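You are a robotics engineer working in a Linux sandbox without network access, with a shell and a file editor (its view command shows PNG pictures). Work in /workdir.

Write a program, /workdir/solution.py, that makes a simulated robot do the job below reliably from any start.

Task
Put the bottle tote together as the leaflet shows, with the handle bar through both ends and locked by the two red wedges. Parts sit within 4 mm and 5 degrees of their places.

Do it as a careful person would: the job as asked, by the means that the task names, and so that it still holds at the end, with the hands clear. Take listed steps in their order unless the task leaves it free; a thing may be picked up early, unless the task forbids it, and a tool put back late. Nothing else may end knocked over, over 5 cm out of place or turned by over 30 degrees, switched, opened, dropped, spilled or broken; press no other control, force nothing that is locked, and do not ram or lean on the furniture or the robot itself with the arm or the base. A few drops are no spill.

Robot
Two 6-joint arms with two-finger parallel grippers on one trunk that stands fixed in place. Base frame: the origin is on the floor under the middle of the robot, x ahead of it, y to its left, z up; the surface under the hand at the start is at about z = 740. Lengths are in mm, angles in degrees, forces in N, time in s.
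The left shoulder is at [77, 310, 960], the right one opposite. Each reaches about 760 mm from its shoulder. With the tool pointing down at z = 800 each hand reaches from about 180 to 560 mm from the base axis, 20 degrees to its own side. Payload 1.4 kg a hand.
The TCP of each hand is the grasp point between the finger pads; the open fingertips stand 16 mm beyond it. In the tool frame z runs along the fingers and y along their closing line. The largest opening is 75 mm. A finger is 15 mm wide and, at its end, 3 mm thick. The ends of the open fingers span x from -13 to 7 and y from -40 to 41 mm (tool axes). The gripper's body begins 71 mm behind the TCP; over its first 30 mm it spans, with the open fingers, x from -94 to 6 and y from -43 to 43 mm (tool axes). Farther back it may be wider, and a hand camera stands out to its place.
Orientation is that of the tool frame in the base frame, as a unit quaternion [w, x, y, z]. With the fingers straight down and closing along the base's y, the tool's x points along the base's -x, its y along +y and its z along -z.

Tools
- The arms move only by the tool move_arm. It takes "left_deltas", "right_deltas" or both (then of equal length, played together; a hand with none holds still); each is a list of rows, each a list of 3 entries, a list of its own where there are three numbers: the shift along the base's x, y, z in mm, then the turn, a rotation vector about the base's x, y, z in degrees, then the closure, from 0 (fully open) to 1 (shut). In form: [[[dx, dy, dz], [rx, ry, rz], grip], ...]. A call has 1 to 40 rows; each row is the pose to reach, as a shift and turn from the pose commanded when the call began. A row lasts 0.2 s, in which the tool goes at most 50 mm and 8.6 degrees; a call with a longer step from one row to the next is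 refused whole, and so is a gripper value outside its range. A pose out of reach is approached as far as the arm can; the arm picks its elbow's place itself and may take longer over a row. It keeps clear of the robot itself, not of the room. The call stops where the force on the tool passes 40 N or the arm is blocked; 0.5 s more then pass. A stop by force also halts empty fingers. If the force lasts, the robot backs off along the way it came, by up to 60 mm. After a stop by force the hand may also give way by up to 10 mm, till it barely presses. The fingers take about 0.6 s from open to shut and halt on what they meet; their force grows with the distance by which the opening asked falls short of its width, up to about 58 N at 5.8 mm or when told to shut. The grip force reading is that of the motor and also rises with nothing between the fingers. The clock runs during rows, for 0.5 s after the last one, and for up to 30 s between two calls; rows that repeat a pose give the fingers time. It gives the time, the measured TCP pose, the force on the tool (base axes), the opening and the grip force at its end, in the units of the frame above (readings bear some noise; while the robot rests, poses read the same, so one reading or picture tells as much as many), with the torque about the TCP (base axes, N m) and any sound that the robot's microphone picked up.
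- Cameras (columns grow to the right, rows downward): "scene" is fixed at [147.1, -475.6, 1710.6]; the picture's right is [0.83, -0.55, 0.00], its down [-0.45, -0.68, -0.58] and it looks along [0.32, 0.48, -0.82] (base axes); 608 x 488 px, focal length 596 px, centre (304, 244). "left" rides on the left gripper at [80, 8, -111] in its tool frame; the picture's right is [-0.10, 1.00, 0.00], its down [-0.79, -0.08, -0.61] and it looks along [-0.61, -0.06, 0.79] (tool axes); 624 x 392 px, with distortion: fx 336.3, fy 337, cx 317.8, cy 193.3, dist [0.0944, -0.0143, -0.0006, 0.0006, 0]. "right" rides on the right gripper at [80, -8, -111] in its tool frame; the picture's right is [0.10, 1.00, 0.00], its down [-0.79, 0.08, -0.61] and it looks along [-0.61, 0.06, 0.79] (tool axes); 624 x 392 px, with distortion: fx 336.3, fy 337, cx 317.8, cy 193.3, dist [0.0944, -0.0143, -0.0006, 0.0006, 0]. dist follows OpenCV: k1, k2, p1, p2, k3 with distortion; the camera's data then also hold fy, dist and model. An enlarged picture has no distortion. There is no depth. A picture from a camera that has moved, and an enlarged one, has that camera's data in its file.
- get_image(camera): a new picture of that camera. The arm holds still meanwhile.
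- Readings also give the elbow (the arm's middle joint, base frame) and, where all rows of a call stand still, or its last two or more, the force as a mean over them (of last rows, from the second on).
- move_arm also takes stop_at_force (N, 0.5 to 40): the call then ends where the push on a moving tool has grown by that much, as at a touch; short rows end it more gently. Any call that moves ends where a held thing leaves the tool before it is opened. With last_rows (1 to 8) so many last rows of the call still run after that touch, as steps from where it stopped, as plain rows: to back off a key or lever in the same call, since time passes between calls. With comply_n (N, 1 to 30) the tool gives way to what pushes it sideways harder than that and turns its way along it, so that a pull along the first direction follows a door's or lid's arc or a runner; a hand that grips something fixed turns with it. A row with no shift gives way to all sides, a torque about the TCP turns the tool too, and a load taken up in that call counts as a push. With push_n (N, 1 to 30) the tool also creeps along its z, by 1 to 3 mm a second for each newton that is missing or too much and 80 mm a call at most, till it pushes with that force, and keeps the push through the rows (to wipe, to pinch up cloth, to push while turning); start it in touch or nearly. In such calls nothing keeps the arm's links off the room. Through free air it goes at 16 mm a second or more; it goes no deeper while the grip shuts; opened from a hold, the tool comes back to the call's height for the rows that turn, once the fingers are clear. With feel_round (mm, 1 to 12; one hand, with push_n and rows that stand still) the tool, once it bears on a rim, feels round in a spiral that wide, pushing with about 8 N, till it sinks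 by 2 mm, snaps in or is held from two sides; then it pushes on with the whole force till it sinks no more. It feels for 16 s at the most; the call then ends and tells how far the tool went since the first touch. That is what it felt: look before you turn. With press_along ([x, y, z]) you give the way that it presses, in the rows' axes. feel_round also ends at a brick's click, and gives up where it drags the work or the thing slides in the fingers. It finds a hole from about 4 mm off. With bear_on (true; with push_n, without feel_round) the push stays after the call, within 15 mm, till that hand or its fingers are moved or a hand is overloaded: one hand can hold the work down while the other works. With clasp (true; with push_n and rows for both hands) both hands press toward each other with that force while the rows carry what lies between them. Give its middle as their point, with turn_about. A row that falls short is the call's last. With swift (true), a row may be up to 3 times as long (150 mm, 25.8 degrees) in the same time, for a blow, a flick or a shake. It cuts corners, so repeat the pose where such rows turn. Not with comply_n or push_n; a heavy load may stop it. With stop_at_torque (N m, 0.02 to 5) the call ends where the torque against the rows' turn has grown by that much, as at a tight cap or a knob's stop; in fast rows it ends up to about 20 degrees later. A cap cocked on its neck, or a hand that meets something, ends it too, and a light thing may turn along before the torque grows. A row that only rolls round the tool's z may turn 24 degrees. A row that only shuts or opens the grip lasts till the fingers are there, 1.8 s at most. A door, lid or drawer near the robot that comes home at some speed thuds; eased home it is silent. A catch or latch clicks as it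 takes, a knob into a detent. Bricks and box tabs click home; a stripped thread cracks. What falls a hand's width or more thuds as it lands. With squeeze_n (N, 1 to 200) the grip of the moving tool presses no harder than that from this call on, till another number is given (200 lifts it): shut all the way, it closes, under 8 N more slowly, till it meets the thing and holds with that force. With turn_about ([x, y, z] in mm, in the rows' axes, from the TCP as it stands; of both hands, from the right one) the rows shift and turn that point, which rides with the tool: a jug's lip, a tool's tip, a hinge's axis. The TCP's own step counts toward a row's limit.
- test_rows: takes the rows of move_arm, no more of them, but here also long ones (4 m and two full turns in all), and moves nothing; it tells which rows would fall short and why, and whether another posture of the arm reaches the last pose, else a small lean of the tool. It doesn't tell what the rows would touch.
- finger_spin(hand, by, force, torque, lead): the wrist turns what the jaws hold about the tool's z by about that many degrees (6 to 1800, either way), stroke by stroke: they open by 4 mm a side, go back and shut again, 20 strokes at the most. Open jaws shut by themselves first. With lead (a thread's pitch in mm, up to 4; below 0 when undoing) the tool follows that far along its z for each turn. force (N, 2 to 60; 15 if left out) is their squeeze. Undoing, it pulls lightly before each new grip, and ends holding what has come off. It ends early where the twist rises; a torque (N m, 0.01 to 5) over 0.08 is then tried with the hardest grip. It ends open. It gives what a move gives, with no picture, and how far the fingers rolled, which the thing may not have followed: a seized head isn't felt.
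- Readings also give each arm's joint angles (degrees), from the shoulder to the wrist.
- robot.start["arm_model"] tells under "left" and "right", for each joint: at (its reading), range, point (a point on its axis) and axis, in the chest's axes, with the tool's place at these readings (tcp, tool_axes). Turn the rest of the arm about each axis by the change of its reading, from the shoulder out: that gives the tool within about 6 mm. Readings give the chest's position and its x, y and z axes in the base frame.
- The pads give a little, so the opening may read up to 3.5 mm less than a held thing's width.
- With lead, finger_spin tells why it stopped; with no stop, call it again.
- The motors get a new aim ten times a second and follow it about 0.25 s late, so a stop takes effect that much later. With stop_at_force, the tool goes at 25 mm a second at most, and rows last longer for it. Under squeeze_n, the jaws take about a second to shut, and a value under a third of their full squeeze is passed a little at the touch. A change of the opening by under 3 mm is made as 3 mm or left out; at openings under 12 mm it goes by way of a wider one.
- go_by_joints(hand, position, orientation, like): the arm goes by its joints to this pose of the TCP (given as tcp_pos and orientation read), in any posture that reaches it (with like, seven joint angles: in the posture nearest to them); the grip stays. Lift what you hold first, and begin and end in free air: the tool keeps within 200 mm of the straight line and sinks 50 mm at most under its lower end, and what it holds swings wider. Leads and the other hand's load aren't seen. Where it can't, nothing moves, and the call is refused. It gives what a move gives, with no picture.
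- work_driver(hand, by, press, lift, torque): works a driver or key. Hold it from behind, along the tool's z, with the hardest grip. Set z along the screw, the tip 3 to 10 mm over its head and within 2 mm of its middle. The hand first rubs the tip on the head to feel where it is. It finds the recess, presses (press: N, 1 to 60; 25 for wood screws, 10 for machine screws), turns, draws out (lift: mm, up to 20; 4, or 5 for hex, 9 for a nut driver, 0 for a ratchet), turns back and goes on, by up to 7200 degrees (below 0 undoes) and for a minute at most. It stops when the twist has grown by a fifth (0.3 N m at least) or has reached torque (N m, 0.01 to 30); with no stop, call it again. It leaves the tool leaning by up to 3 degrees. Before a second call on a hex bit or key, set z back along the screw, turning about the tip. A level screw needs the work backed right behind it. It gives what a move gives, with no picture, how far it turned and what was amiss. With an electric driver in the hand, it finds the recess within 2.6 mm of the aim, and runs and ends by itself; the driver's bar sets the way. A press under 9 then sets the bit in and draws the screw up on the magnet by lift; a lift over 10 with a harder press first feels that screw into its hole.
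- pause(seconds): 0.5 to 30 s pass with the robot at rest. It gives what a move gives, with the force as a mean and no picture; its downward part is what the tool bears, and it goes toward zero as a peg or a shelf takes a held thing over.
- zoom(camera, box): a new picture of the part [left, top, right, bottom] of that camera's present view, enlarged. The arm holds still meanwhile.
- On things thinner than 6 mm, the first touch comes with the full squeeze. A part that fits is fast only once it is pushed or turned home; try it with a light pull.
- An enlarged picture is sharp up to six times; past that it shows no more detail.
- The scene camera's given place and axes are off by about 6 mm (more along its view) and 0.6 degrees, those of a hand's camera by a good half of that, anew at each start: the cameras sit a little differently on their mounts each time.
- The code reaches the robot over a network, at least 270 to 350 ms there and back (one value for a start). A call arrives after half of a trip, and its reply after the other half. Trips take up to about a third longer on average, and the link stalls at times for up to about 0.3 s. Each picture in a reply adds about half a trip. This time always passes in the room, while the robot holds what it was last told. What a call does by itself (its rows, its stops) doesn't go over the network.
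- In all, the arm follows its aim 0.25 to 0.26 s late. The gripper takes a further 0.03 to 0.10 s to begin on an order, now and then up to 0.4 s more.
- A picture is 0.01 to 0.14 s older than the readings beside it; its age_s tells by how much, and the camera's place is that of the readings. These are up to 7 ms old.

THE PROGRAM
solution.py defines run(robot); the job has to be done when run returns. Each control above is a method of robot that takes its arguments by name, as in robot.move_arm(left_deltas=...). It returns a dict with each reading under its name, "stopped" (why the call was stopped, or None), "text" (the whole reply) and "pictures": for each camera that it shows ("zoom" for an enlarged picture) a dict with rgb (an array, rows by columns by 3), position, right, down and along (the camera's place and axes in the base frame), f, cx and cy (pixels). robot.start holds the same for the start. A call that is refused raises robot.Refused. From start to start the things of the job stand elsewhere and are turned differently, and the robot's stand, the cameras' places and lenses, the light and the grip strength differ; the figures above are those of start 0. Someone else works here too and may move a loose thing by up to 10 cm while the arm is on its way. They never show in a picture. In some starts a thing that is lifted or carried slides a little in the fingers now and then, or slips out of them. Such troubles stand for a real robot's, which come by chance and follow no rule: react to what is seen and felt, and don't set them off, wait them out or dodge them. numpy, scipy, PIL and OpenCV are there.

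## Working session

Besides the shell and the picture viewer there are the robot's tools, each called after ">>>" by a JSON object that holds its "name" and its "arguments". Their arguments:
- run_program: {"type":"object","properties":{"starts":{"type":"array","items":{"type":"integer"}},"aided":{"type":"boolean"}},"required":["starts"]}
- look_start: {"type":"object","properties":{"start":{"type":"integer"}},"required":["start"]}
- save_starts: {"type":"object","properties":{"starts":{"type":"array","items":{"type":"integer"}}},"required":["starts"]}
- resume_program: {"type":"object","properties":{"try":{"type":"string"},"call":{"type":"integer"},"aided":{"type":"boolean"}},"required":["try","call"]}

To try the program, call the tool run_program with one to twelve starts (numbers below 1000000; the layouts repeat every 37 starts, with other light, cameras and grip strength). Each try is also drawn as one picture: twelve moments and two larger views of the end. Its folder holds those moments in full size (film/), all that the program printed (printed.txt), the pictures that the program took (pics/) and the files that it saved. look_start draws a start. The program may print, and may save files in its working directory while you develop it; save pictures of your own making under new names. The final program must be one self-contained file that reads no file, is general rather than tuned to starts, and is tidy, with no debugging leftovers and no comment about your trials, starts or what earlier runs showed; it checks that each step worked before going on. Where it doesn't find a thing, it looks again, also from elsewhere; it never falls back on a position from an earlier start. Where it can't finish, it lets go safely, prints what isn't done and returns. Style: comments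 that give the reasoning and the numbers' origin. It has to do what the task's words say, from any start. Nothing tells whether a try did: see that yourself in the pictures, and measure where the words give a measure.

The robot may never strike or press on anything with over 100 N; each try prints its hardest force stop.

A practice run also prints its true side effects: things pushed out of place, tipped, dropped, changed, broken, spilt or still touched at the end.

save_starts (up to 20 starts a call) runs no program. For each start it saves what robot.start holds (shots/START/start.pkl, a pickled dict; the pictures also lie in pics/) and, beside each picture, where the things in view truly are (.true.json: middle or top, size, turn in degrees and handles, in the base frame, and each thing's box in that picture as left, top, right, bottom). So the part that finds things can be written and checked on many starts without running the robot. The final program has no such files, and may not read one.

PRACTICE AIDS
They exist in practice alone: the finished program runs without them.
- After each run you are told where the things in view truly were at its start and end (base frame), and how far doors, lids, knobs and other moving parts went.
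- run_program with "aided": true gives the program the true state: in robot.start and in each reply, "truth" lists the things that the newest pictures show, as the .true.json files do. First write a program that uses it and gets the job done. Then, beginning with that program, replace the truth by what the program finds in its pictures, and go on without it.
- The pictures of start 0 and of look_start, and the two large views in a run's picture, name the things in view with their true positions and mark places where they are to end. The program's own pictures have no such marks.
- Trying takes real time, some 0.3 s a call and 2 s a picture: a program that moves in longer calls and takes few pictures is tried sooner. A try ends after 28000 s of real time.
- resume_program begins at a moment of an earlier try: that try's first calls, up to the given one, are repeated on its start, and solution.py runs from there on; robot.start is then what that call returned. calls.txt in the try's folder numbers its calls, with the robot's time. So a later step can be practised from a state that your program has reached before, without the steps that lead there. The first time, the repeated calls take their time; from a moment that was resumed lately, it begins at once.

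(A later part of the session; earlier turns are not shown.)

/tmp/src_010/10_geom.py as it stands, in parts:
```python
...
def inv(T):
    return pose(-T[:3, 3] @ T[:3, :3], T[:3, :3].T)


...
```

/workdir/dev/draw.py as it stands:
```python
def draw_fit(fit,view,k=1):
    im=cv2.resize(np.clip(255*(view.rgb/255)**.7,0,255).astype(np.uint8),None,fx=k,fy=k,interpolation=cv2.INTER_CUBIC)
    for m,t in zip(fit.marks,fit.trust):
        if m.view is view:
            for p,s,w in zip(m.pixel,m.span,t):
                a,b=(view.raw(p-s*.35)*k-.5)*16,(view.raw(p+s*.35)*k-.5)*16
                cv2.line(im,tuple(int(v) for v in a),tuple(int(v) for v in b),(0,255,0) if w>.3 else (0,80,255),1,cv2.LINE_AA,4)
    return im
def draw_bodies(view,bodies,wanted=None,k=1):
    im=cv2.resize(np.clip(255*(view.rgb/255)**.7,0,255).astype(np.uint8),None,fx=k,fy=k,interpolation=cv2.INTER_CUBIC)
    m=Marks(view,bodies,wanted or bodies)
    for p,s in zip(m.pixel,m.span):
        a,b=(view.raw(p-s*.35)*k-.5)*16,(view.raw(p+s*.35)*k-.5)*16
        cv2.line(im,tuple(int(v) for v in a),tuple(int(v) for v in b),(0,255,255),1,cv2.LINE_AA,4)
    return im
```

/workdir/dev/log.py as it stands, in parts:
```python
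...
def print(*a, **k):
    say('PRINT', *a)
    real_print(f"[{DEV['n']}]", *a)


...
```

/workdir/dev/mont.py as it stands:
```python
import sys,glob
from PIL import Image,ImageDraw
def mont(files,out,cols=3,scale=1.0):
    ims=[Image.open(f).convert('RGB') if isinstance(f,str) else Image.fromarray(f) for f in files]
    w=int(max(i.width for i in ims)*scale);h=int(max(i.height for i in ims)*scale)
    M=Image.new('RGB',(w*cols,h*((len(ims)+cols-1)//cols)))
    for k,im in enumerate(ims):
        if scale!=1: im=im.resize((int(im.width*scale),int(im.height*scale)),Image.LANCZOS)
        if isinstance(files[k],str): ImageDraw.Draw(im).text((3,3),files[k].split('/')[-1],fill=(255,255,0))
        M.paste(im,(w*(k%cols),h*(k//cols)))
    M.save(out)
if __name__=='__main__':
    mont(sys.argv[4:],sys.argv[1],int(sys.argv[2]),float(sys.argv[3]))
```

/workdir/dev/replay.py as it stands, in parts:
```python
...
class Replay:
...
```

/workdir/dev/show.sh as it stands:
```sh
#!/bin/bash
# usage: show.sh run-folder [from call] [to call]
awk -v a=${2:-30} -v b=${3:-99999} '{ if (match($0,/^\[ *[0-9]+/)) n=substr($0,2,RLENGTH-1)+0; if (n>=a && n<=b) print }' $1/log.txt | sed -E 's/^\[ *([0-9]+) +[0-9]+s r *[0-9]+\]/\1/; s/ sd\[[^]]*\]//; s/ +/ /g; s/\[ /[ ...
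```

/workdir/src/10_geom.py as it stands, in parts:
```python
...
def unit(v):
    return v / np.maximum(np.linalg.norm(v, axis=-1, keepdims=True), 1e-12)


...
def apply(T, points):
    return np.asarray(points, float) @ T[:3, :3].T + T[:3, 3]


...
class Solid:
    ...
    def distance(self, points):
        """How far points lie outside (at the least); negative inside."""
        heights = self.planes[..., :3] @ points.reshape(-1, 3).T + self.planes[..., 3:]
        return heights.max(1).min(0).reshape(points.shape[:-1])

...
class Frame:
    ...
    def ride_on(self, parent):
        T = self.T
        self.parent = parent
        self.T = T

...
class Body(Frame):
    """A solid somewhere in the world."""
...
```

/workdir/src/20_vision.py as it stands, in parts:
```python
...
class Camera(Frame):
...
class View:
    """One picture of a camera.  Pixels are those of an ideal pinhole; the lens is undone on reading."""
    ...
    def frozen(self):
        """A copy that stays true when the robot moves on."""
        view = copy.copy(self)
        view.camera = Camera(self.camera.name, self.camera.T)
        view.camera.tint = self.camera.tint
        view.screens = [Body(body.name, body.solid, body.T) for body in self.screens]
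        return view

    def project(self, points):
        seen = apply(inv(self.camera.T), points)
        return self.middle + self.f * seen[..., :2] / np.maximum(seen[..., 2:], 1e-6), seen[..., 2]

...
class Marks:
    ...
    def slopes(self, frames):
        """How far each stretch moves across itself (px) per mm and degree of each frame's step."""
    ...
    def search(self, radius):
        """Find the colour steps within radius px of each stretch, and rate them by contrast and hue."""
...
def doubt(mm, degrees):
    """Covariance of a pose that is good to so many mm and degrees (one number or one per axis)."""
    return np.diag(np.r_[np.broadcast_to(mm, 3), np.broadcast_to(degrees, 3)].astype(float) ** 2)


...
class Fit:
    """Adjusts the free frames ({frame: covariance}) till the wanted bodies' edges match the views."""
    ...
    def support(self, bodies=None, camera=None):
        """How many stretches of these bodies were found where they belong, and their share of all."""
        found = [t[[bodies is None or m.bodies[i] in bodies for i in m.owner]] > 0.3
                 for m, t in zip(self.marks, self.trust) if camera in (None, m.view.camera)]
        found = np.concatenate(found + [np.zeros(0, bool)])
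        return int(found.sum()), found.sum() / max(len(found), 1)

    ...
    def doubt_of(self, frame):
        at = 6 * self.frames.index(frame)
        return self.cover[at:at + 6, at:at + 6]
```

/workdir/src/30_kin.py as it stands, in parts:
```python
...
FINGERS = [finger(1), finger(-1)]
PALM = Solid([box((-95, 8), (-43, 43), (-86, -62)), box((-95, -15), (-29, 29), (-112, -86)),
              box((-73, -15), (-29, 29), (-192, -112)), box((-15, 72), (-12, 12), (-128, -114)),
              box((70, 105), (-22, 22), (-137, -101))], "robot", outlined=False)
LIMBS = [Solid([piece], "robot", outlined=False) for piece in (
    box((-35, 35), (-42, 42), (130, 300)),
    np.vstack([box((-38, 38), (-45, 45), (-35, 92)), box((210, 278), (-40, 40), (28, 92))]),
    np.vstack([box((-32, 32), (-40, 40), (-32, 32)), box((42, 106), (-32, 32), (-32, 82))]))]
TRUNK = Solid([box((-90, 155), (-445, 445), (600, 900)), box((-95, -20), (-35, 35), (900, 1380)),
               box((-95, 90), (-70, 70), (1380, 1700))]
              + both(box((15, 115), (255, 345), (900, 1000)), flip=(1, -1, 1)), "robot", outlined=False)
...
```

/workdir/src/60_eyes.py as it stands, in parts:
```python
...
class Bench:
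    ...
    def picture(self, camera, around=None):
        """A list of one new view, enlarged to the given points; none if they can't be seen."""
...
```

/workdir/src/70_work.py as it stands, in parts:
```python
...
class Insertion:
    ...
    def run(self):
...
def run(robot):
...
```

View /workdir/runs/016_start0/L393.jpg

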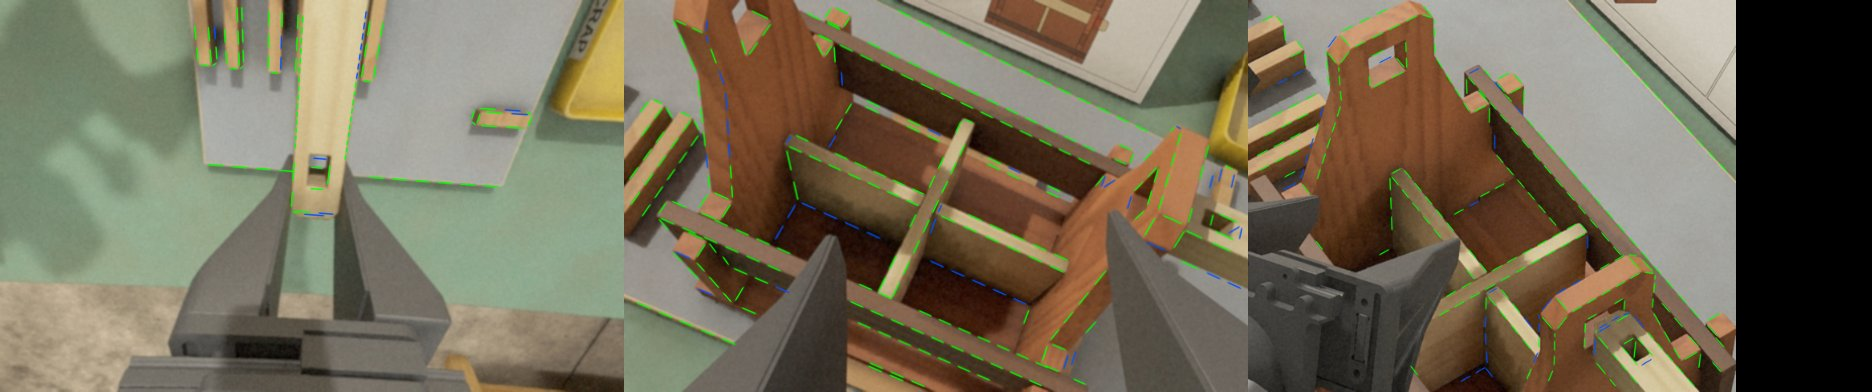

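```bash
cd /workdir && cat dev/lib.py && cat > dev/t21.py <<'EOF'
from replay import *
R=Replay('runs/016_start3',stop=76)
fits=[]
ol=Bench.look
def look(self,*a,**k):
    f=ol(self,*a,**k); fits.append((self,f,a)); return f
Bench.look=look
try: run(R)
except Done: pass
A,f,a=fits[-1]
part=A.arms[0].load
print(part.centre, [v.camera.name for v in f.views])
import dill
EOF
sed -i '$d' dev/t21.py; cat >> dev/t21.py <<'EOF'
np.set_printoptions(precision=2,suppress=True,linewidth=200)
views=[v.frozen() for v in f.views]
part.ride_on(None)
bodies=A.bodies
T0=part.T
for sub in ([0,1],[2],[3],[2,3],[0,1,2],[0,1,3],[0,1,2,3]):
    vs=[views[k].frozen() for k in sub]
    if 0 in sub: vs[1].camera=vs[0].camera
    part.T=T0
    free={v.camera:(doubt(3,.5) if v.camera.name!='scene' else doubt(.3,.02)) for v in vs}
    free[part]=doubt(2,1)
    g=Fit(vs,bodies,free,search=False); g=Fit(vs,bodies,free,search=False)
    print(sub,part.centre,np.sqrt(np.diag(g.doubt_of(part))),g.support([part]))
pickle.dump(dict(pics=[v.picture for v in views],cams=[v.camera.T for v in views],T=T0,screens=[[b.T for b in v.screens] for v in views]),open('/tmp/v3.pkl','wb'))
for m,t,b in zip(f.marks,f.trust,f.best):
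    pl,me=m.search(5); r=pl[np.arange(len(b)),b]/m.scale
    for i in np.flatnonzero(t>.3):
        if m.bodies[m.owner[i]] is part and abs(m.span[i]@(m.view.project(m.point[i]+Z)[0]-m.pixel[i]))<.7*np.linalg.norm(m.span[i])*np.linalg.norm(m.view.project(m.point[i]+Z)[0]-m.pixel[i]):
            up=np.sign(m.across[i]@(m.view.project(m.point[i]+Z)[0]-m.pixel[i]))
            print(m.view.camera.name[0],apply(inv(T0),m.point[i]).round(),round(r[i]*up,2),end=' | ')
EOF
time python3 dev/t21.py 2>&1 | tail -20
```

```text
import glob,pickle,time,sys
for _f in sorted(glob.glob('/workdir/src/[1-8]*.py')): exec(compile(open(_f).read(),_f,'exec'))
from mont import mont
np.set_printoptions(precision=2,suppress=True,linewidth=170)
def campose(P): return pose(P['position'],Rotation.from_matrix(np.array([P['right'],P['down'],P['along']]).T).as_matrix())
exec(open('/workdir/dev/draw.py').read())
[ -0.32 -94.24 105.25] ['left', 'left', 'right', 'scene']
[0, 1] [ -0.8  -93.24 105.51] [1.22 0.94 1.3  0.4  0.82 0.48] (50, np.float64(0.9803921568627451))
[2] [ -0.63 -94.85 105.77] [0.45 0.69 0.63 0.27 0.2  0.24] (50, np.float64(0.9259259259259259))
[3] [  0.12 -95.43 103.92] [0.38 0.96 1.05 0.19 0.14 0.16] (51, np.float64(0.8793103448275862))
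[2, 3] [ -0.32 -94.26 105.28] [0.12 0.19 0.19 0.14 0.1  0.11] (101, np.float64(0.8938053097345132))
[0, 1, 2] [ -0.44 -94.46 105.52] [0.32 0.43 0.39 0.2  0.17 0.2 ] (103, np.float64(0.944954128440367))
[0, 1, 3] [ -0.27 -94.39 105.01] [0.27 0.61 0.68 0.17 0.14 0.15] (101, np.float64(0.9017857142857143))
[0, 1, 2, 3] [ -0.34 -94.22 105.33] [0.12 0.18 0.18 0.13 0.1  0.11] (153, np.float64(0.9161676646706587))
l [-85.  -4.  88.] 0.11 | r [-74.  -6.   8.] 0.12 | r [-66.  -6.   8.] 0.1 | r [-59.  -6.   8.] 0.1 | r [-71.  -6.  68.] -0.15 | r [-65.  -6.  68.] -0.25 | r [-59.  -6.  88.] -0.01 | r [-53.  -6.  88.] -0.01 | r [-59.   6.  88.] -0.22 | r [-53.   6.  88.] -0.2 | r [ -7.  -6. 150.] 0.39 | r [ -0.  -6. 150.] 0.34 | r [  7.  -6. 150.] 0.16 | r [  6.   6. 150.] 0.44 | r [ 11.  -0. 150.] -0.05 | r [56. -6. 88.] -0.29 | r [62. -6.  8.] 0.32 | r [77. -6.  8.] 0.29 | r [68. -6. 68.] -0.55 | r [62. -0. 88.] -0.06 | r [74. -0. 68.] 0.41 | r [74. -0. 88.] -0.17 | r [79.  6. 88.] -0.22 | s [-81.   6.   8.] 0.15 | s [-74.   6.   8.] 0.14 | s [-66.   6.   8.] 0.1 | s [-59.   6.   8.] 0.09 | s [-68.   6.  68.] -0.14 | s [-59.   6.  88.] -0.1 | s [-53.   6.  88.] -0.1 | s [ -7.   6. 150.] 0.05 | s [ -0.   6. 150.] -0.02 | s [  7.   6. 150.] 0.06 | s [60.  6.  8.] 0.15 | s [70.  6.  8.] 0.05 | s [80.  6.  8.] 0.05 | s [68.  6. 68.] -0.21 | 
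real	0m27.415s
user	0m40.334s
sys	0m1.246s
```

```bash
cd /workdir && cat > dev/s2.sh <<'EOF'
#!/bin/bash
# terse log: s2.sh RUN FROM TO
/workdir/dev/show.sh "$@" | sed -E 's/ truetilt/ tt/; s/ mates.*//; s/ c[01]\.[0-9]+ / /' | cut -c1-190 | awk '/advance|^[0-9]+ left /{printf "%s; ", $0; next} {print}' | sed -E 's/advance //g; s/-> left //g; s/astray /a/g; s/ look / /'
EOF
chmod +x dev/s2.sh; dev/s2.sh runs/016_start0 254 353; echo; echo ======; dev/s2.sh runs/016_start2 300 412
```

```text
254 l:202/0.64 r:144/0.91 s:149/0.87 | short divider 149/0.83 [0.6 -1.9 52.9] yaw 0.2 up [0.3 -0.6] ERR [-0.4 0.1 0.9] yaw 0.2 tt 0
254 rail TAKE right rail 1 cost 2.5 act 0.0 at [-15. 0. 42.] z [-0.64, -0.0, -0.77] x [0.8 0. -0.6] open 32 back 60.0
257 r:81/0.43 | rail 1 28/0.97 [-83.7 -280.3 19.9] yaw -90.4 up [-0.6 -0.5] ERR [-3.7 -0.3 -0.1] yaw -0.4 tt 0
261 gripped 9.2 of 10.0 lag [-0. -0. -0.1 -0. -0. 0. ]
262 rail PUT right rail 1 cost 5.8 act 3.0 at [-15. -0. 42.] z [-0.64, -0.0, -0.77] x [0.8 0. -0.6] open 26 back 45.0
264 watcher [-233.2 -0.9 351.4]
267 FOLLOWED short divider [-0.4 -1.8 54.6] yaw -0.0 up [-0.3 0.3] ERR [-1.4 0.2 2.6] yaw -0.0 tt 0
267 r:98/0.92 l:367/0.95 | rail 1 97/0.97 [68.4 -2. 136.6] yaw -90.3 up [-6.9 1.3] ERR [1.4 -1. 0.6] yaw -0.3 tt 5
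267 left 61.3 a1.1; 268 [45] 42.4 a2.0; 270 r:95/0.87 l:187/0.95 | rail 1 82/0.96 [66.8 -0.2 119.3] yaw -89.9 up [-4.2 0.4] ERR [1.8 -1.2 0.3] yaw 0.1 tt 2
270 left 42.2 a3.1; 271 [43] 42.0 a0.4; 272 [42 34] 33.2 a0.4; 274 r:96/0.87 l:183/0.96 | rail 1 84/0.95 [69.7 -0.6 110.9] yaw -90.1 up [-4.8 -0.1] ERR [1.7 -0.6 -0.1] yaw -0.1 tt 3
274 left 33.0 a0.8; 275 [25] 25.5 a0.6; 277 r:96/0.88 l:182/0.97 | rail 1 83/0.95 [69.8 -1.4 103.2] yaw -89.7 up [-4.9 -0.1] ERR [1.8 -0.4 0.2] yaw 0.3 tt 3
277 left 25.3 a0.9; 278 [22 14] 20.5 a2.4; 279 [23] 25.2 a1.1; 280 [22 14] 11.9 a1.1; 282 r:93/0.85 l:174/0.98 | rail 1 82/0.98 [69.9 -0.8 89.4] yaw -89.8 up [-4.8 -0.5] ERR [1.9 0.2 -0.6] yaw 0.2 tt 3
282 left 12.3 a0.9; 283 [11.3 6. ] 6.5 a0.3; 285 FOLLOWED far end [0.6 -97.2 103.7] yaw -0.0 up [0.1 -0.6] ERR [0.6 -1.2 -0.3] yaw -0.0 tt 1
285 r:90/0.84 l:155/0.91 | rail 1 75/0.93 [70.2 -0.5 85. ] yaw -89.8 up [-5.2 -0.4] ERR [1.2 1.5 -0. ] yaw 0.2 tt 4
285 left 7.7 a1.6; 289 distrust right 1.5
291 FOLLOWED far end [2.5 -96.1 104.7] yaw 0.4 up [0.8 -0.7] ERR [2.5 -1.1 0.7] yaw 0.4 tt 0
291 r:76/0.76 l:184/0.93 s:14/0.54 | rail 1 80/0.87 [69.5 -0.4 77.6] yaw -90.0 up [-2. -0.3] ERR [1.5 0.6 -0.4] yaw 0.0 tt 0
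294 r:136/0.76
297 l:141/0.77
298 spot far end True 3 [-0.2 -95. 104.8] yaw -0.2 up [-0. -0.] ERR [-0.2 0. 0.8] yaw -0.2 tt 0
301 r:214/0.68
305 l:164/0.80
306 spot short divider True 3 [1. -1.9 52.9] yaw -0.4 up [-0.1 -0.1] ERR [-0. 0.1 0.9] yaw -0.4 tt 0
306 rail TAKE right rail 2 cost 2.3 act 0.0 at [-16. 0. 45.] z [-0.5, -0.0, -0.87] x [0.9 0. -0.5] open 32 back 60.0
310 r:68/0.33 | rail 2 25/0.83 [-26.7 -280.1 19.7] yaw -89.9 up [-0.7 -0.1] ERR [-1.7 -0.1 -0.3] yaw 0.1 tt 0
314 gripped 9.2 of 10.0 lag [0. -0. -0.1 -0. -0.1 0.1]
315 rail PUT right rail 2 cost 1.7 act 0.0 at [-16. -0. 45.] z [-0.5, -0.0, -0.87] x [0.9 -0. -0.5] open 26 back 60.0
317 watcher [-202.3 234.4 218.1]
320 r:107/0.72 l:339/0.71 | rail 2 106/0.85 [-69.4 -1.7 134.4] yaw -90.6 up [-0.3 0.8] ERR [0.6 0.3 1.4] yaw -0.6 tt 1
320 left 57.9 a2.6; 321 [45] 43.8 a1.3; 323 r:117/0.83 l:204/0.73 | rail 2 80/0.86 [-69.6 0. 121.6] yaw -90.0 up [0. 0.] ERR [0.4 -1. 1.6] yaw 0.0 tt 1
323 left 43.6 a2.7; 324 [43] 43.1 a1.2; 325 [42 34] 33.9 a1.6; 327 r:127/0.91 l:197/0.72 | rail 2 76/0.89 [-68. 0.6 111.2] yaw -90.1 up [0. -0.3] ERR [0. -0.4 1.2] yaw -0.1 tt 1
327 left 33.8 a1.3; 328 [25] 24.4 a0.7; 330 r:120/0.93 l:203/0.74 | rail 2 74/0.96 [-68.8 -0.5 102.2] yaw -90.0 up [0.1 -0.3] ERR [0.2 -0.5 1.2] yaw 0.0 tt 1
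330 left 24.9 a1.9; 331 [23] 23.4 a1.0; 332 [22 14] 20.8 a1.6; 333 [23] 25.4 a0.2; 334 [22 14] 14.0 a1.5; 336 r:106/0.82 l:203/0.73 | rail 2 53/0.76 [-67.2 -1.1 91. ] yaw -90.0 up [-0. -0.6] ERR [0.8 -0.1 1. ] yaw -0.0 tt 1
336 left 14.1 a0.6; 337 [13.1 -3. ] 2.0 a2.1; 338 [14.1] 15.6 a0.4; 339 [13.1 -3. ] 2.1 a1.7; 340 [14.1] 14.9 a0.2; 341 [13.1 -3. ] 2.2 a1.4; 342 [14.1] 15.1 a0.4; 344 FOLLOWED short divider [1.3 -0.9 53.2] yaw -0.1 up [0.2 1.9] ERR [0.3 0.1 1.2] yaw -0.1 tt 1
344 r:112/0.86 l:207/0.74 | rail 2 67/0.86 [-67.1 -0.8 91.5] yaw -90.3 up [0.2 0.5] ERR [0.9 -0.8 0.5] yaw -0.3 tt 1
344 left 14.4 a0.3; 345 [14.4 -3.8] 0.7 a1.1; 347 r:108/0.81 l:213/0.74 | rail 2 57/0.79 [-66.8 -0.4 78.6] yaw -90.5 up [0. 0.1] ERR [1.2 -1.4 0.6] yaw -0.5 tt 1
347 left 0.9 a1.0; 353 FOLLOWED rail 1 [68.1 -1.1 78.7] yaw -90.5 up [-0.7 0. ] ERR [0.1 -0.1 0.7] yaw -0.5 tt 0
353 r:97/0.72 l:239/0.77 s:101/0.85 | rail 2 88/0.86 [-67.3 0.2 78.8] yaw -90.4 up [-0.4 0.1] ERR [0.7 -0.8 0.8] yaw -0.4 tt 0
353 handle bar TAKE right bar cost 8.1 act 3.0 at [115. 0. 20.] z [-0.17, -0.0, -0.98] x [-1. 0. 0.2] open 42 back 60.0

======
300 handle bar PUT right bar cost 6.1 act 0.0 at [116. 0. 17.] z [-0.34, -0.0, -0.94] x [-0.9 -0. 0.3] open 36 back 60.0
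303 watcher [-164.8 -75.2 413.4]
307 r:63/0.43 l:561/0.87 s:202/0.92 | bar 69/0.75 [1.5 -247.6 173. ] yaw -90.2 up [-0.7 -1.4] ERR [-0.5 -0.6 -2. ] yaw -0.2 tt 1
307 left 248.5 a4.6; 308 [231] 231.8 a3.0; 311 r:45/0.41 l:259/0.88 s:205/0.92 | bar 60/0.80 [-0.4 -230.8 168.9] yaw -90.2 up [0.3 0.6] ERR [-0.4 0.2 -3.1] yaw -0.2 tt 2
311 left 231.5 a4.2; 312 [229] 229.7 a2.4; 313 [228 220] 220.8 a0.9; 316 FOLLOWED near end [0.1 -92.5 103.9] yaw 0.4 up [-0. 1.9] ERR [0.1 -1.5 -0.1] yaw 0.4 tt 1
316 r:143/0.94 l:251/0.89 s:196/0.90 | bar 66/0.94 [1.2 -220.8 171.2] yaw -90.3 up [-0.4 0.7] ERR [0.2 -0.8 -2.8] yaw -0.3 tt 1
316 left 224.2 a2.1; 317 [229] 229.2 a0.9; 318 [228 220] 220.9 a0.8; 321 FOLLOWED near end [-0.1 -94.7 104.2] yaw 0.3 up [0. 0.4] ERR [-0.1 -0.7 0.2] yaw 0.3 tt 0
321 FOLLOWED far end [1.2 94.7 102.6] yaw 0.4 up [-0.1 0.2] ERR [0.2 0.7 -1.4] yaw 0.4 tt 0
321 r:149/0.91 l:256/0.87 s:201/0.94 | bar 65/0.94 [-0.2 -217.8 171.2] yaw -90.4 up [-0.3 0. ] ERR [0.8 -0.8 -1.8] yaw -0.4 tt 1
321 left 218.1 a0.8; 322 [168.1] 167.7 a1.4; 325 r:169/0.95 l:255/0.87 s:190/0.88 | bar 88/0.92 [-0. -167.2 171.1] yaw -90.3 up [0.3 0.4] ERR [1. -0.2 -0.9] yaw -0.3 tt 1
325 left 168.1 a1.5; 326 [118.1] 119.4 a1.1; 329 r:137/0.96 l:247/0.89 s:193/0.92 | bar 104/0.93 [0.3 -118.5 170.5] yaw -90.9 up [0.1 0.5] ERR [1.3 0.5 -1.5] yaw 0.1 tt 1
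329 left 119.7 a2.4; 330 [69.7] 70.8 a1.5; 333 r:126/0.86 l:242/0.89 s:171/0.93 | bar 121/0.95 [0.5 -69.8 170.7] yaw -90.3 up [-0.3 0.5] ERR [0.5 0.2 -1.3] yaw -0.3 tt 1
333 left 70.3 a2.1; 334 [43] 44.3 a1.7; 337 r:123/0.79 l:239/0.89 s:153/0.96 | bar 134/0.96 [1.5 -43.5 170.1] yaw -90.6 up [-0.3 0.6] ERR [1.5 0.5 -1.9] yaw 0.4 tt 1
337 left 44.4 a3.1; 338 [41] 41.4 a1.9; 339 [40 32] 33.2 a1.3; 342 r:133/0.84 l:239/0.89 s:150/0.97 | bar 131/0.96 [0.8 -32.7 170.5] yaw -90.3 up [0.2 0.2] ERR [0.8 0.3 -1.5] yaw -0.3 tt 1
342 left 33.5 a1.5; 343 [0] 2.1 a1.5; 346 FOLLOWED far end [1.3 97.7 102.3] yaw -0.0 up [0. 2.] ERR [0.3 0.7 -1.7] yaw -0.0 tt 2
346 r:114/0.78 l:223/0.84 s:114/0.95 | bar 112/0.92 [1.5 -2.3 169.8] yaw -90.5 up [0.2 0.4] ERR [1.5 -0.3 -2.2] yaw -0.5 tt 1
346 left 5.6 a2.8; 347 [0] 0.7 a1.8; 350 FOLLOWED near end [-0.3 -91.4 104.3] yaw 0.5 up [-0.5 2.3] ERR [0.7 -0.4 0.3] yaw 0.5 tt 2
350 r:129/0.90 l:235/0.91 s:114/0.98 | bar 113/0.94 [1.4 1.7 169.6] yaw -90.7 up [0.3 0.5] ERR [1.4 -1.3 -2.4] yaw 0.3 tt 1
350 left 3.5 a3.1; 351 [0] 1.7 a2.7; 354 r:132/0.89 l:233/0.91 s:114/0.97 | bar 111/0.93 [1.2 3.1 170. ] yaw -90.9 up [-0.2 0.4] ERR [1.2 -1.9 -2. ] yaw 0.1 tt 1
354 left 2.2 a2.6; 355 [0] 1.8 a2.7; 358 r:128/0.87 l:234/0.91 s:111/0.96 | bar 108/0.91 [1.4 3.5 169.7] yaw -90.9 up [-0.2 0.5] ERR [1.4 -1.5 -2.3] yaw 0.1 tt 1
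358 left 1.9 a3.1; 359 [0] 2.0 a3.1; 362 r:128/0.87 l:236/0.91 s:111/0.96 | bar 111/0.91 [1.2 3.5 169.8] yaw -90.9 up [-0.2 0.5] ERR [1.2 -1.5 -2.2] yaw 0.1 tt 1
362 left 1.6 a3.1; 363 [0] 1.6 a3.1; 366 r:131/0.90 l:236/0.91 s:111/0.96 | bar 111/0.92 [1.2 3.7 169.8] yaw -90.9 up [-0.2 0.5] ERR [1.2 -1.3 -2.2] yaw 0.1 tt 1
366 left 1.4 a3.0; 367 [0] 1.2 a2.7; 370 r:126/0.87 l:234/0.91 s:113/0.97 | bar 113/0.93 [1.1 3.7 169.9] yaw -90.9 up [-0.2 0.5] ERR [1.1 -1.3 -2.1] yaw 0.1 tt 1
370 left 1.3 a2.9; 371 [0] 1.2 a2.9; 374 r:128/0.88 l:236/0.91 s:112/0.97 | bar 111/0.91 [1.1 3.8 169.9] yaw -90.9 up [-0.2 0.6] ERR [1.1 -1.2 -2.1] yaw 0.1 tt 1
374 left 1.2 a3.1; 375 [0] 1.6 a3.3; 378 r:127/0.88 l:237/0.91 s:115/0.97 | bar 114/0.92 [0.9 3.8 169.9] yaw -90.8 up [-0.2 0.4] ERR [0.9 -1.2 -2.1] yaw 0.2 tt 1
378 left 1.1 a2.8; 379 [0] 0.8 a2.7; 382 r:131/0.90 l:239/0.91 s:113/0.98 | bar 114/0.92 [1.2 3.8 169.9] yaw -90.9 up [-0.4 0.4] ERR [1.2 -1.2 -2.1] yaw 0.1 tt 0
382 left 0.3 a2.8; 388 r:138/0.91 l:243/0.89 s:116/0.97 | bar 116/0.89 [1.2 3.5 168.8] yaw -90.6 up [-0.7 0.4] ERR [1.2 -1.5 -2.2] yaw 0.4 tt 0
391 l:249/0.84
394 r:153/0.66
395 spot bar True 3 [-0.2 3.7 171. ] yaw -90.5 up [-0.3 0.2] ERR [-0.2 -1.3 0. ] yaw 0.5 tt 0
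395 handle bar TAKE left bar cost 4.9 act 0.0 at [-120. 0. 15.] z [0.17, 0.0, -0.98] x [1. -0. 0.2] open 42 back 60.0
400 FOLLOWED rail 1 [-68.6 1.2 77.5] yaw 90.0 up [-0. 0.5] ERR [-0.6 0.2 -0.5] yaw -0.0 tt 0
400 l:390/0.88 s:268/0.93 | bar 64/0.86 [0.2 5.3 170.8] yaw -90.6 up [-1.2 0.3] ERR [0.2 0.3 -0.2] yaw 0.4 tt 0
404 gripped 19.5 of 20.0 lag [0. 0.1 -0.3 0.2 0. 0.1]
405 handle bar PUT left bar cost 5.0 act 0.0 at [-120. 0. 15.] z [0.17, -0.0, -0.98] x [1. 0. 0.2] open 36 back 60.0
406 watcher [-182.7 14.6 328.1]
410 FOLLOWED near end [-0.3 -93.5 103.2] yaw 0.0 up [0. 0.7] ERR [0.7 -0.5 -0.8] yaw 0.0 tt 0
410 l:161/0.90 r:377/0.82 s:295/0.94 | bar 150/0.85 [1.2 4.3 170.5] yaw -90.5 up [-1.1 0.5] ERR [1.2 1.3 -1.5] yaw -0.5 tt 1
410 left 3.7 a0.9; 411 [0] 1.3 a1.3; 
```

```bash
cd /workdir && python3 - <<'EOF'
import glob,json,os
for run in ('016_start5','016_start0'):
    fs=sorted(glob.glob(f'runs/{run}/pics/*.json'))
    out=[]
    for f in fs:
        d=json.load(open(f))
        out.append((os.path.basename(f)[:-5],round(d.get('f',0))))
    print(run,[o for o in out if o[1]>800 and 'zoom' in o[0]][-60:])
print(d)
EOF
```

```text
016_start5 [('265_zoom', 1257), ('266_zoom', 3117), ('271_zoom', 1498), ('272_zoom', 3117), ('281_zoom', 1509), ('282_zoom', 3117), ('289_zoom', 1489), ('290_zoom', 3153), ('294_zoom', 1224), ('295_zoom', 3117), ('301_zoom', 1217), ('302_zoom', 3117), ('308_zoom', 2227), ('337_zoom', 2262), ('342_zoom', 2434), ('348_zoom', 2527), ('353_zoom', 2568), ('359_zoom', 2582), ('366_zoom', 2582), ('370_zoom', 959), ('373_zoom', 2582), ('388_zoom', 2184), ('393_zoom', 2323), ('398_zoom', 2388), ('402_zoom', 2457), ('406_zoom', 2457), ('410_zoom', 2457), ('416_zoom', 2457), ('422_zoom', 2481), ('434_zoom', 2341), ('452_zoom', 2457), ('456_zoom',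 2457), ('460_zoom', 2457), ('464_zoom', 2457), ('468_zoom', 2457), ('472_zoom', 2457), ('476_zoom', 2457), ('481_zoom', 2457), ('485_zoom', 2457), ('492_zoom', 2457), ('498_zoom', 3122), ('510_zoom', 923), ('512_zoom', 3117), ('516_zoom', 1157), ('521_zoom', 1245), ('525_zoom', 1502), ('529_zoom', 979), ('531_zoom', 1502), ('535_zoom', 3153), ('547_zoom', 1381), ('549_zoom', 3122), ('553_zoom', 1591), ('554_zoom', 3122), ('558_zoom', 1592), ('562_zoom', 1591), ('566_zoom', 979), ('568_zoom', 1605), ('569_zoom', 3122), ('577_zoom', 1667), ('584_zoom', 1667)]
016_start0 [('331_zoom', 940), ('332_zoom', 2745), ('340_zoom', 1589), ('349_zoom', 1726), ('398_zoom', 2529), ('417_zoom', 2529), ('421_zoom', 2551), ('431_zoom', 2551), ('440_zoom', 2551), ('451_zoom', 2551), ('460_zoom', 2551), ('470_zoom', 2551), ('478_zoom', 2551), ('485_zoom', 2551), ('489_zoom', 2551), ('493_zoom', 2551), ('497_zoom', 2551), ('501_zoom', 2551), ('506_zoom', 2551), ('514_zoom', 2551), ('521_zoom', 2551), ('525_zoom', 2551), ('529_zoom', 2551), ('533_zoom', 2551), ('537_zoom', 2551), ('541_zoom', 2551), ('545_zoom', 2551), ('549_zoom', 2551), ('553_zoom', 2551), ('558_zoom', 2551), ('562_zoom', 2551), ('566_zoom', 2551), ('570_zoom', 2551), ('576_zoom', 2551), ('585_zoom', 1731), ('591_zoom', 1734), ('596_zoom', 3547), ('608_zoom', 833), ('610_zoom', 3547), ('614_zoom', 1061), ('615_zoom', 3588), ('624_zoom', 1116), ('625_zoom', 3547), ('629_zoom', 1326), ('630_zoom', 3588), ('634_zoom', 953), ('636_zoom', 1334), ('637_zoom', 3588), ('642_zoom', 3588), ('653_zoom', 1313), ('655_zoom', 3553), ('659_zoom', 1576), ('660_zoom', 3553), ('666_zoom', 1650), ('667_zoom', 3553), ('671_zoom', 1650), ('672_zoom', 3553), ('676_zoom', 961), ('679_zoom', 1650), ('680_zoom', 3547)]
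{'position': [147.1, -475.6, 1710.6], 'right': [0.8332, -0.5529, 0.0], 'down': [-0.4511, -0.6798, -0.5782], 'along': [0.3197, 0.4818, -0.8159], 'f': 3546.9, 'cx': 440.9, 'cy': 559.4, 'age_s': 0.04}
```

```bash
cd /workdir && python3 - <<'EOF'
from PIL import Image
import numpy as np
ims=[Image.open(f'runs/016_start5/pics/{n}_zoom.png').convert('RGB') for n in (516,525,553,510)]
print([i.size for i in ims])
W=max(i.size[0] for i in ims);H=max(i.size[1] for i in ims)
M=Image.new('RGB',(2*W,2*H))
for k,i in enumerate(ims): M.paste(i,(W*(k%2),H*(k//2)))
M=M.resize((int(M.size[0]*1.4),int(M.size[1]*1.4)),Image.LANCZOS)
M.save('/tmp/m.png')
EOF
```

```text
[(624, 388), (624, 388), (624, 388), (624, 388)]
```

View /tmp/m.png

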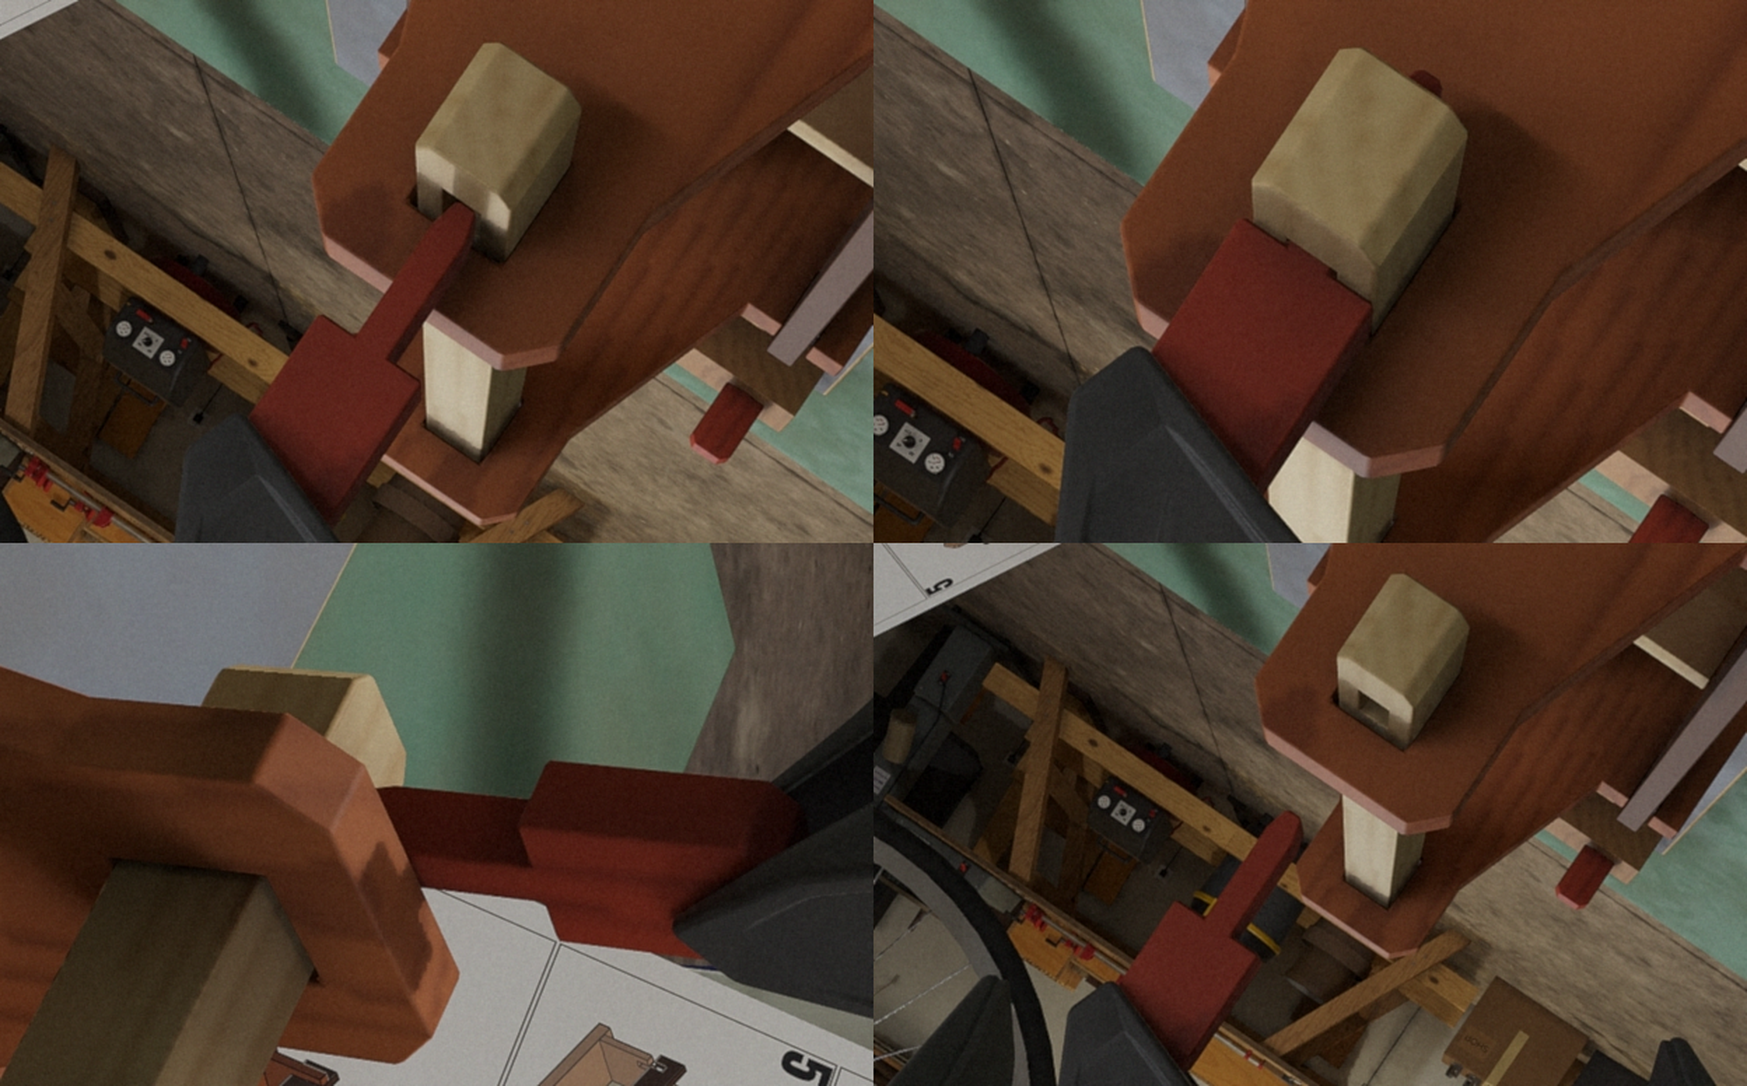

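```bash
cd /workdir && cat > dev/harvest.py <<'EOF'
"""Replays a run and stores each look's views and poses, for work on the vision alone."""
from replay import *
run_=sys.argv[1]
R=Replay(run_)
out=[]
ol=Bench.look
NAMES={id(v):k for k,v in list(globals().items()) if isinstance(v,Solid)}
def look(self,arms,around=None,sought=None):
    f=ol(self,arms,around,sought)
    t=R.log[R.k][2].get('truth')
    n=len(f.views)
    out.append(dict(k=R.k,files=R.files[R.p-n:R.p],pics=[{k:v for k,v in w.picture.items() if k!='rgb'} for w in f.views],
        cams=[(w.camera.name,w.camera.T,w.camera.tint) for w in f.views],bodies=[(b.name,NAMES[id(b.solid)],b.T,b.parent and b.parent.side) for b in f.bodies],
        screens=[b.T for b in self.robot_bodies],sought=[b.name for b in (sought or {})],seated=[b.name for b in self.seated],truth=t,trunk=self.trunk.T))
    return f
Bench.look=look
try: run(R)
except Done: pass
print(run_,len(out),R.k)
pickle.dump(out,open(run_+'/looks.pkl','wb'))
EOF
export OMP_NUM_THREADS=1 OPENBLAS_NUM_THREADS=1; (python3 dev/harvest.py runs/016_start0; python3 dev/harvest.py runs/016_start3) & (python3 dev/harvest.py runs/016_start5; python3 dev/harvest.py runs/016_start2); wait
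```

```text
runs/016_start0 109 627
runs/016_start5 89 533
the end doesn't go in
the end doesn't go in
runs/016_start3 97 651
runs/016_start2 120 597
```

```bash
cd /workdir && cat > dev/looks.py <<'EOF'
from lib import *
from PIL import Image
ROBOT=[TRUNK]+(FINGERS+[PALM]+LIMBS)*2
def load(L):
    cams={}
    screens=[Body('r',s,T) for s,T in zip(ROBOT,L['screens'])]
    views=[]
    for f,p,(n,T,tint) in zip(L['files'],L['pics'],L['cams']):
        if n not in cams: cams[n]=Camera(n,T); cams[n].tint=tint
        views.append(View(cams[n],dict(p,rgb=np.array(Image.open(f).convert('RGB'))),screens))
    bodies=[Body(n,globals()[s],T) for n,s,T,_ in L['bodies']]
    return cams,views,bodies
def all_looks(runs):
    for r in runs:
        for L in pickle.load(open(f'/workdir/runs/{r}/looks.pkl','rb')): yield r,L
EOF
cat > dev/t22.py <<'EOF'
from looks import *
NAMES={id(v):k for k,v in list(globals().items()) if isinstance(v,Solid)}
geo={}
def edge_geo(s):
    if id(s) not in geo:
        rows=[]
        for a,b in s.edges:
            d=unit(b-a); u=unit(np.cross(d,(0.3,0.5,0.8))); v=np.cross(d,u)
            an=np.radians(np.arange(720)/2+.25)[:,None]
            ring=np.cos(an)*u+np.sin(an)*v
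            ins=s.distance(a*.47+b*.53+0.4*ring)<0
            i0=np.flatnonzero(ins&~np.roll(ins,1)); i1=np.flatnonzero(ins&~np.roll(ins,-1))
            if len(i0)!=1: rows.append(np.zeros(7)); continue
            rows.append(np.r_[-np.cross(d,ring[i0[0]]),np.cross(d,ring[i1[0]]),ins.sum()/2])
        geo[id(s)]=np.array(rows)
    return geo[id(s)]
data=[]
for r,L in all_looks(sys.argv[2:]):
    if r.endswith('3') and L['k']>110: break
    cams,views,bodies=load(L)
    free={c:doubt(3,.3) for c in cams.values()}
    for b in bodies:
        if b.name in L['sought']+L['seated']: free[b]=doubt(1.5,1)
        elif b.name=='floor': free[b]=doubt((.5,.5,.01),(.01,.01,.2))
    for c in cams.values(): c.pivot=np.array([0,0,0.])
    f=Fit(views,bodies,free,search=False)
    J=[];rows=[]
    for m,t,b in zip(f.marks,f.trust,f.best):
        S=m.slopes(f.frames); pl,me=m.search(5); res=pl[np.arange(len(b)),b]
        v=m.view; flat=(m.pixel-v.middle)/v.f
        push=unit(np.c_[m.across,-(m.across*flat).sum(1)]@v.camera.T[:3,:3].T)
        for i in np.flatnonzero(t>.25):
            body=m.bodies[m.owner[i]]; Ti=inv(body.T); p=apply(Ti,m.point[i]); E=body.solid.edges
            d=E[:,1]-E[:,0]; s=np.clip(((p-E[:,0])*d).sum(1)/(d*d).sum(1),0,1)
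            e=np.linalg.norm(E[:,0]+s[:,None]*d-p,axis=1).argmin(); g=edge_geo(body.solid)[e]
            J.append(S[i]); rows.append(dict(solid=NAMES[id(body.solid)],p=p,n1=g[:3],n2=g[3:6],ang=g[6],m=Ti[:3,:3]@push[i],eye=unit(apply(Ti,v.camera.T[:3,3])-p),
                scale=m.scale[i],res=res[i],t=t[i],sides=m.sides[i,b[i]],cam=v.camera.name,zoom=v.lens is None,across=m.across[i]))
    if rows: data.append(dict(run=r,k=L['k'],J=np.array(J),rows=rows,spread=f.spread))
pickle.dump(data,open(sys.argv[1],'wb'))
print(len(data),sum(len(d['rows']) for d in data))
EOF
export OMP_NUM_THREADS=1 OPENBLAS_NUM_THREADS=1; time (python3 dev/t22.py /tmp/e1.pkl 016_start0 016_start3 & python3 dev/t22.py /tmp/e2.pkl 016_start2 016_start5; wait)
```

```text
131 40193
209 67515
real	0m55.932s
user	1m25.865s
sys	0m3.093s
```

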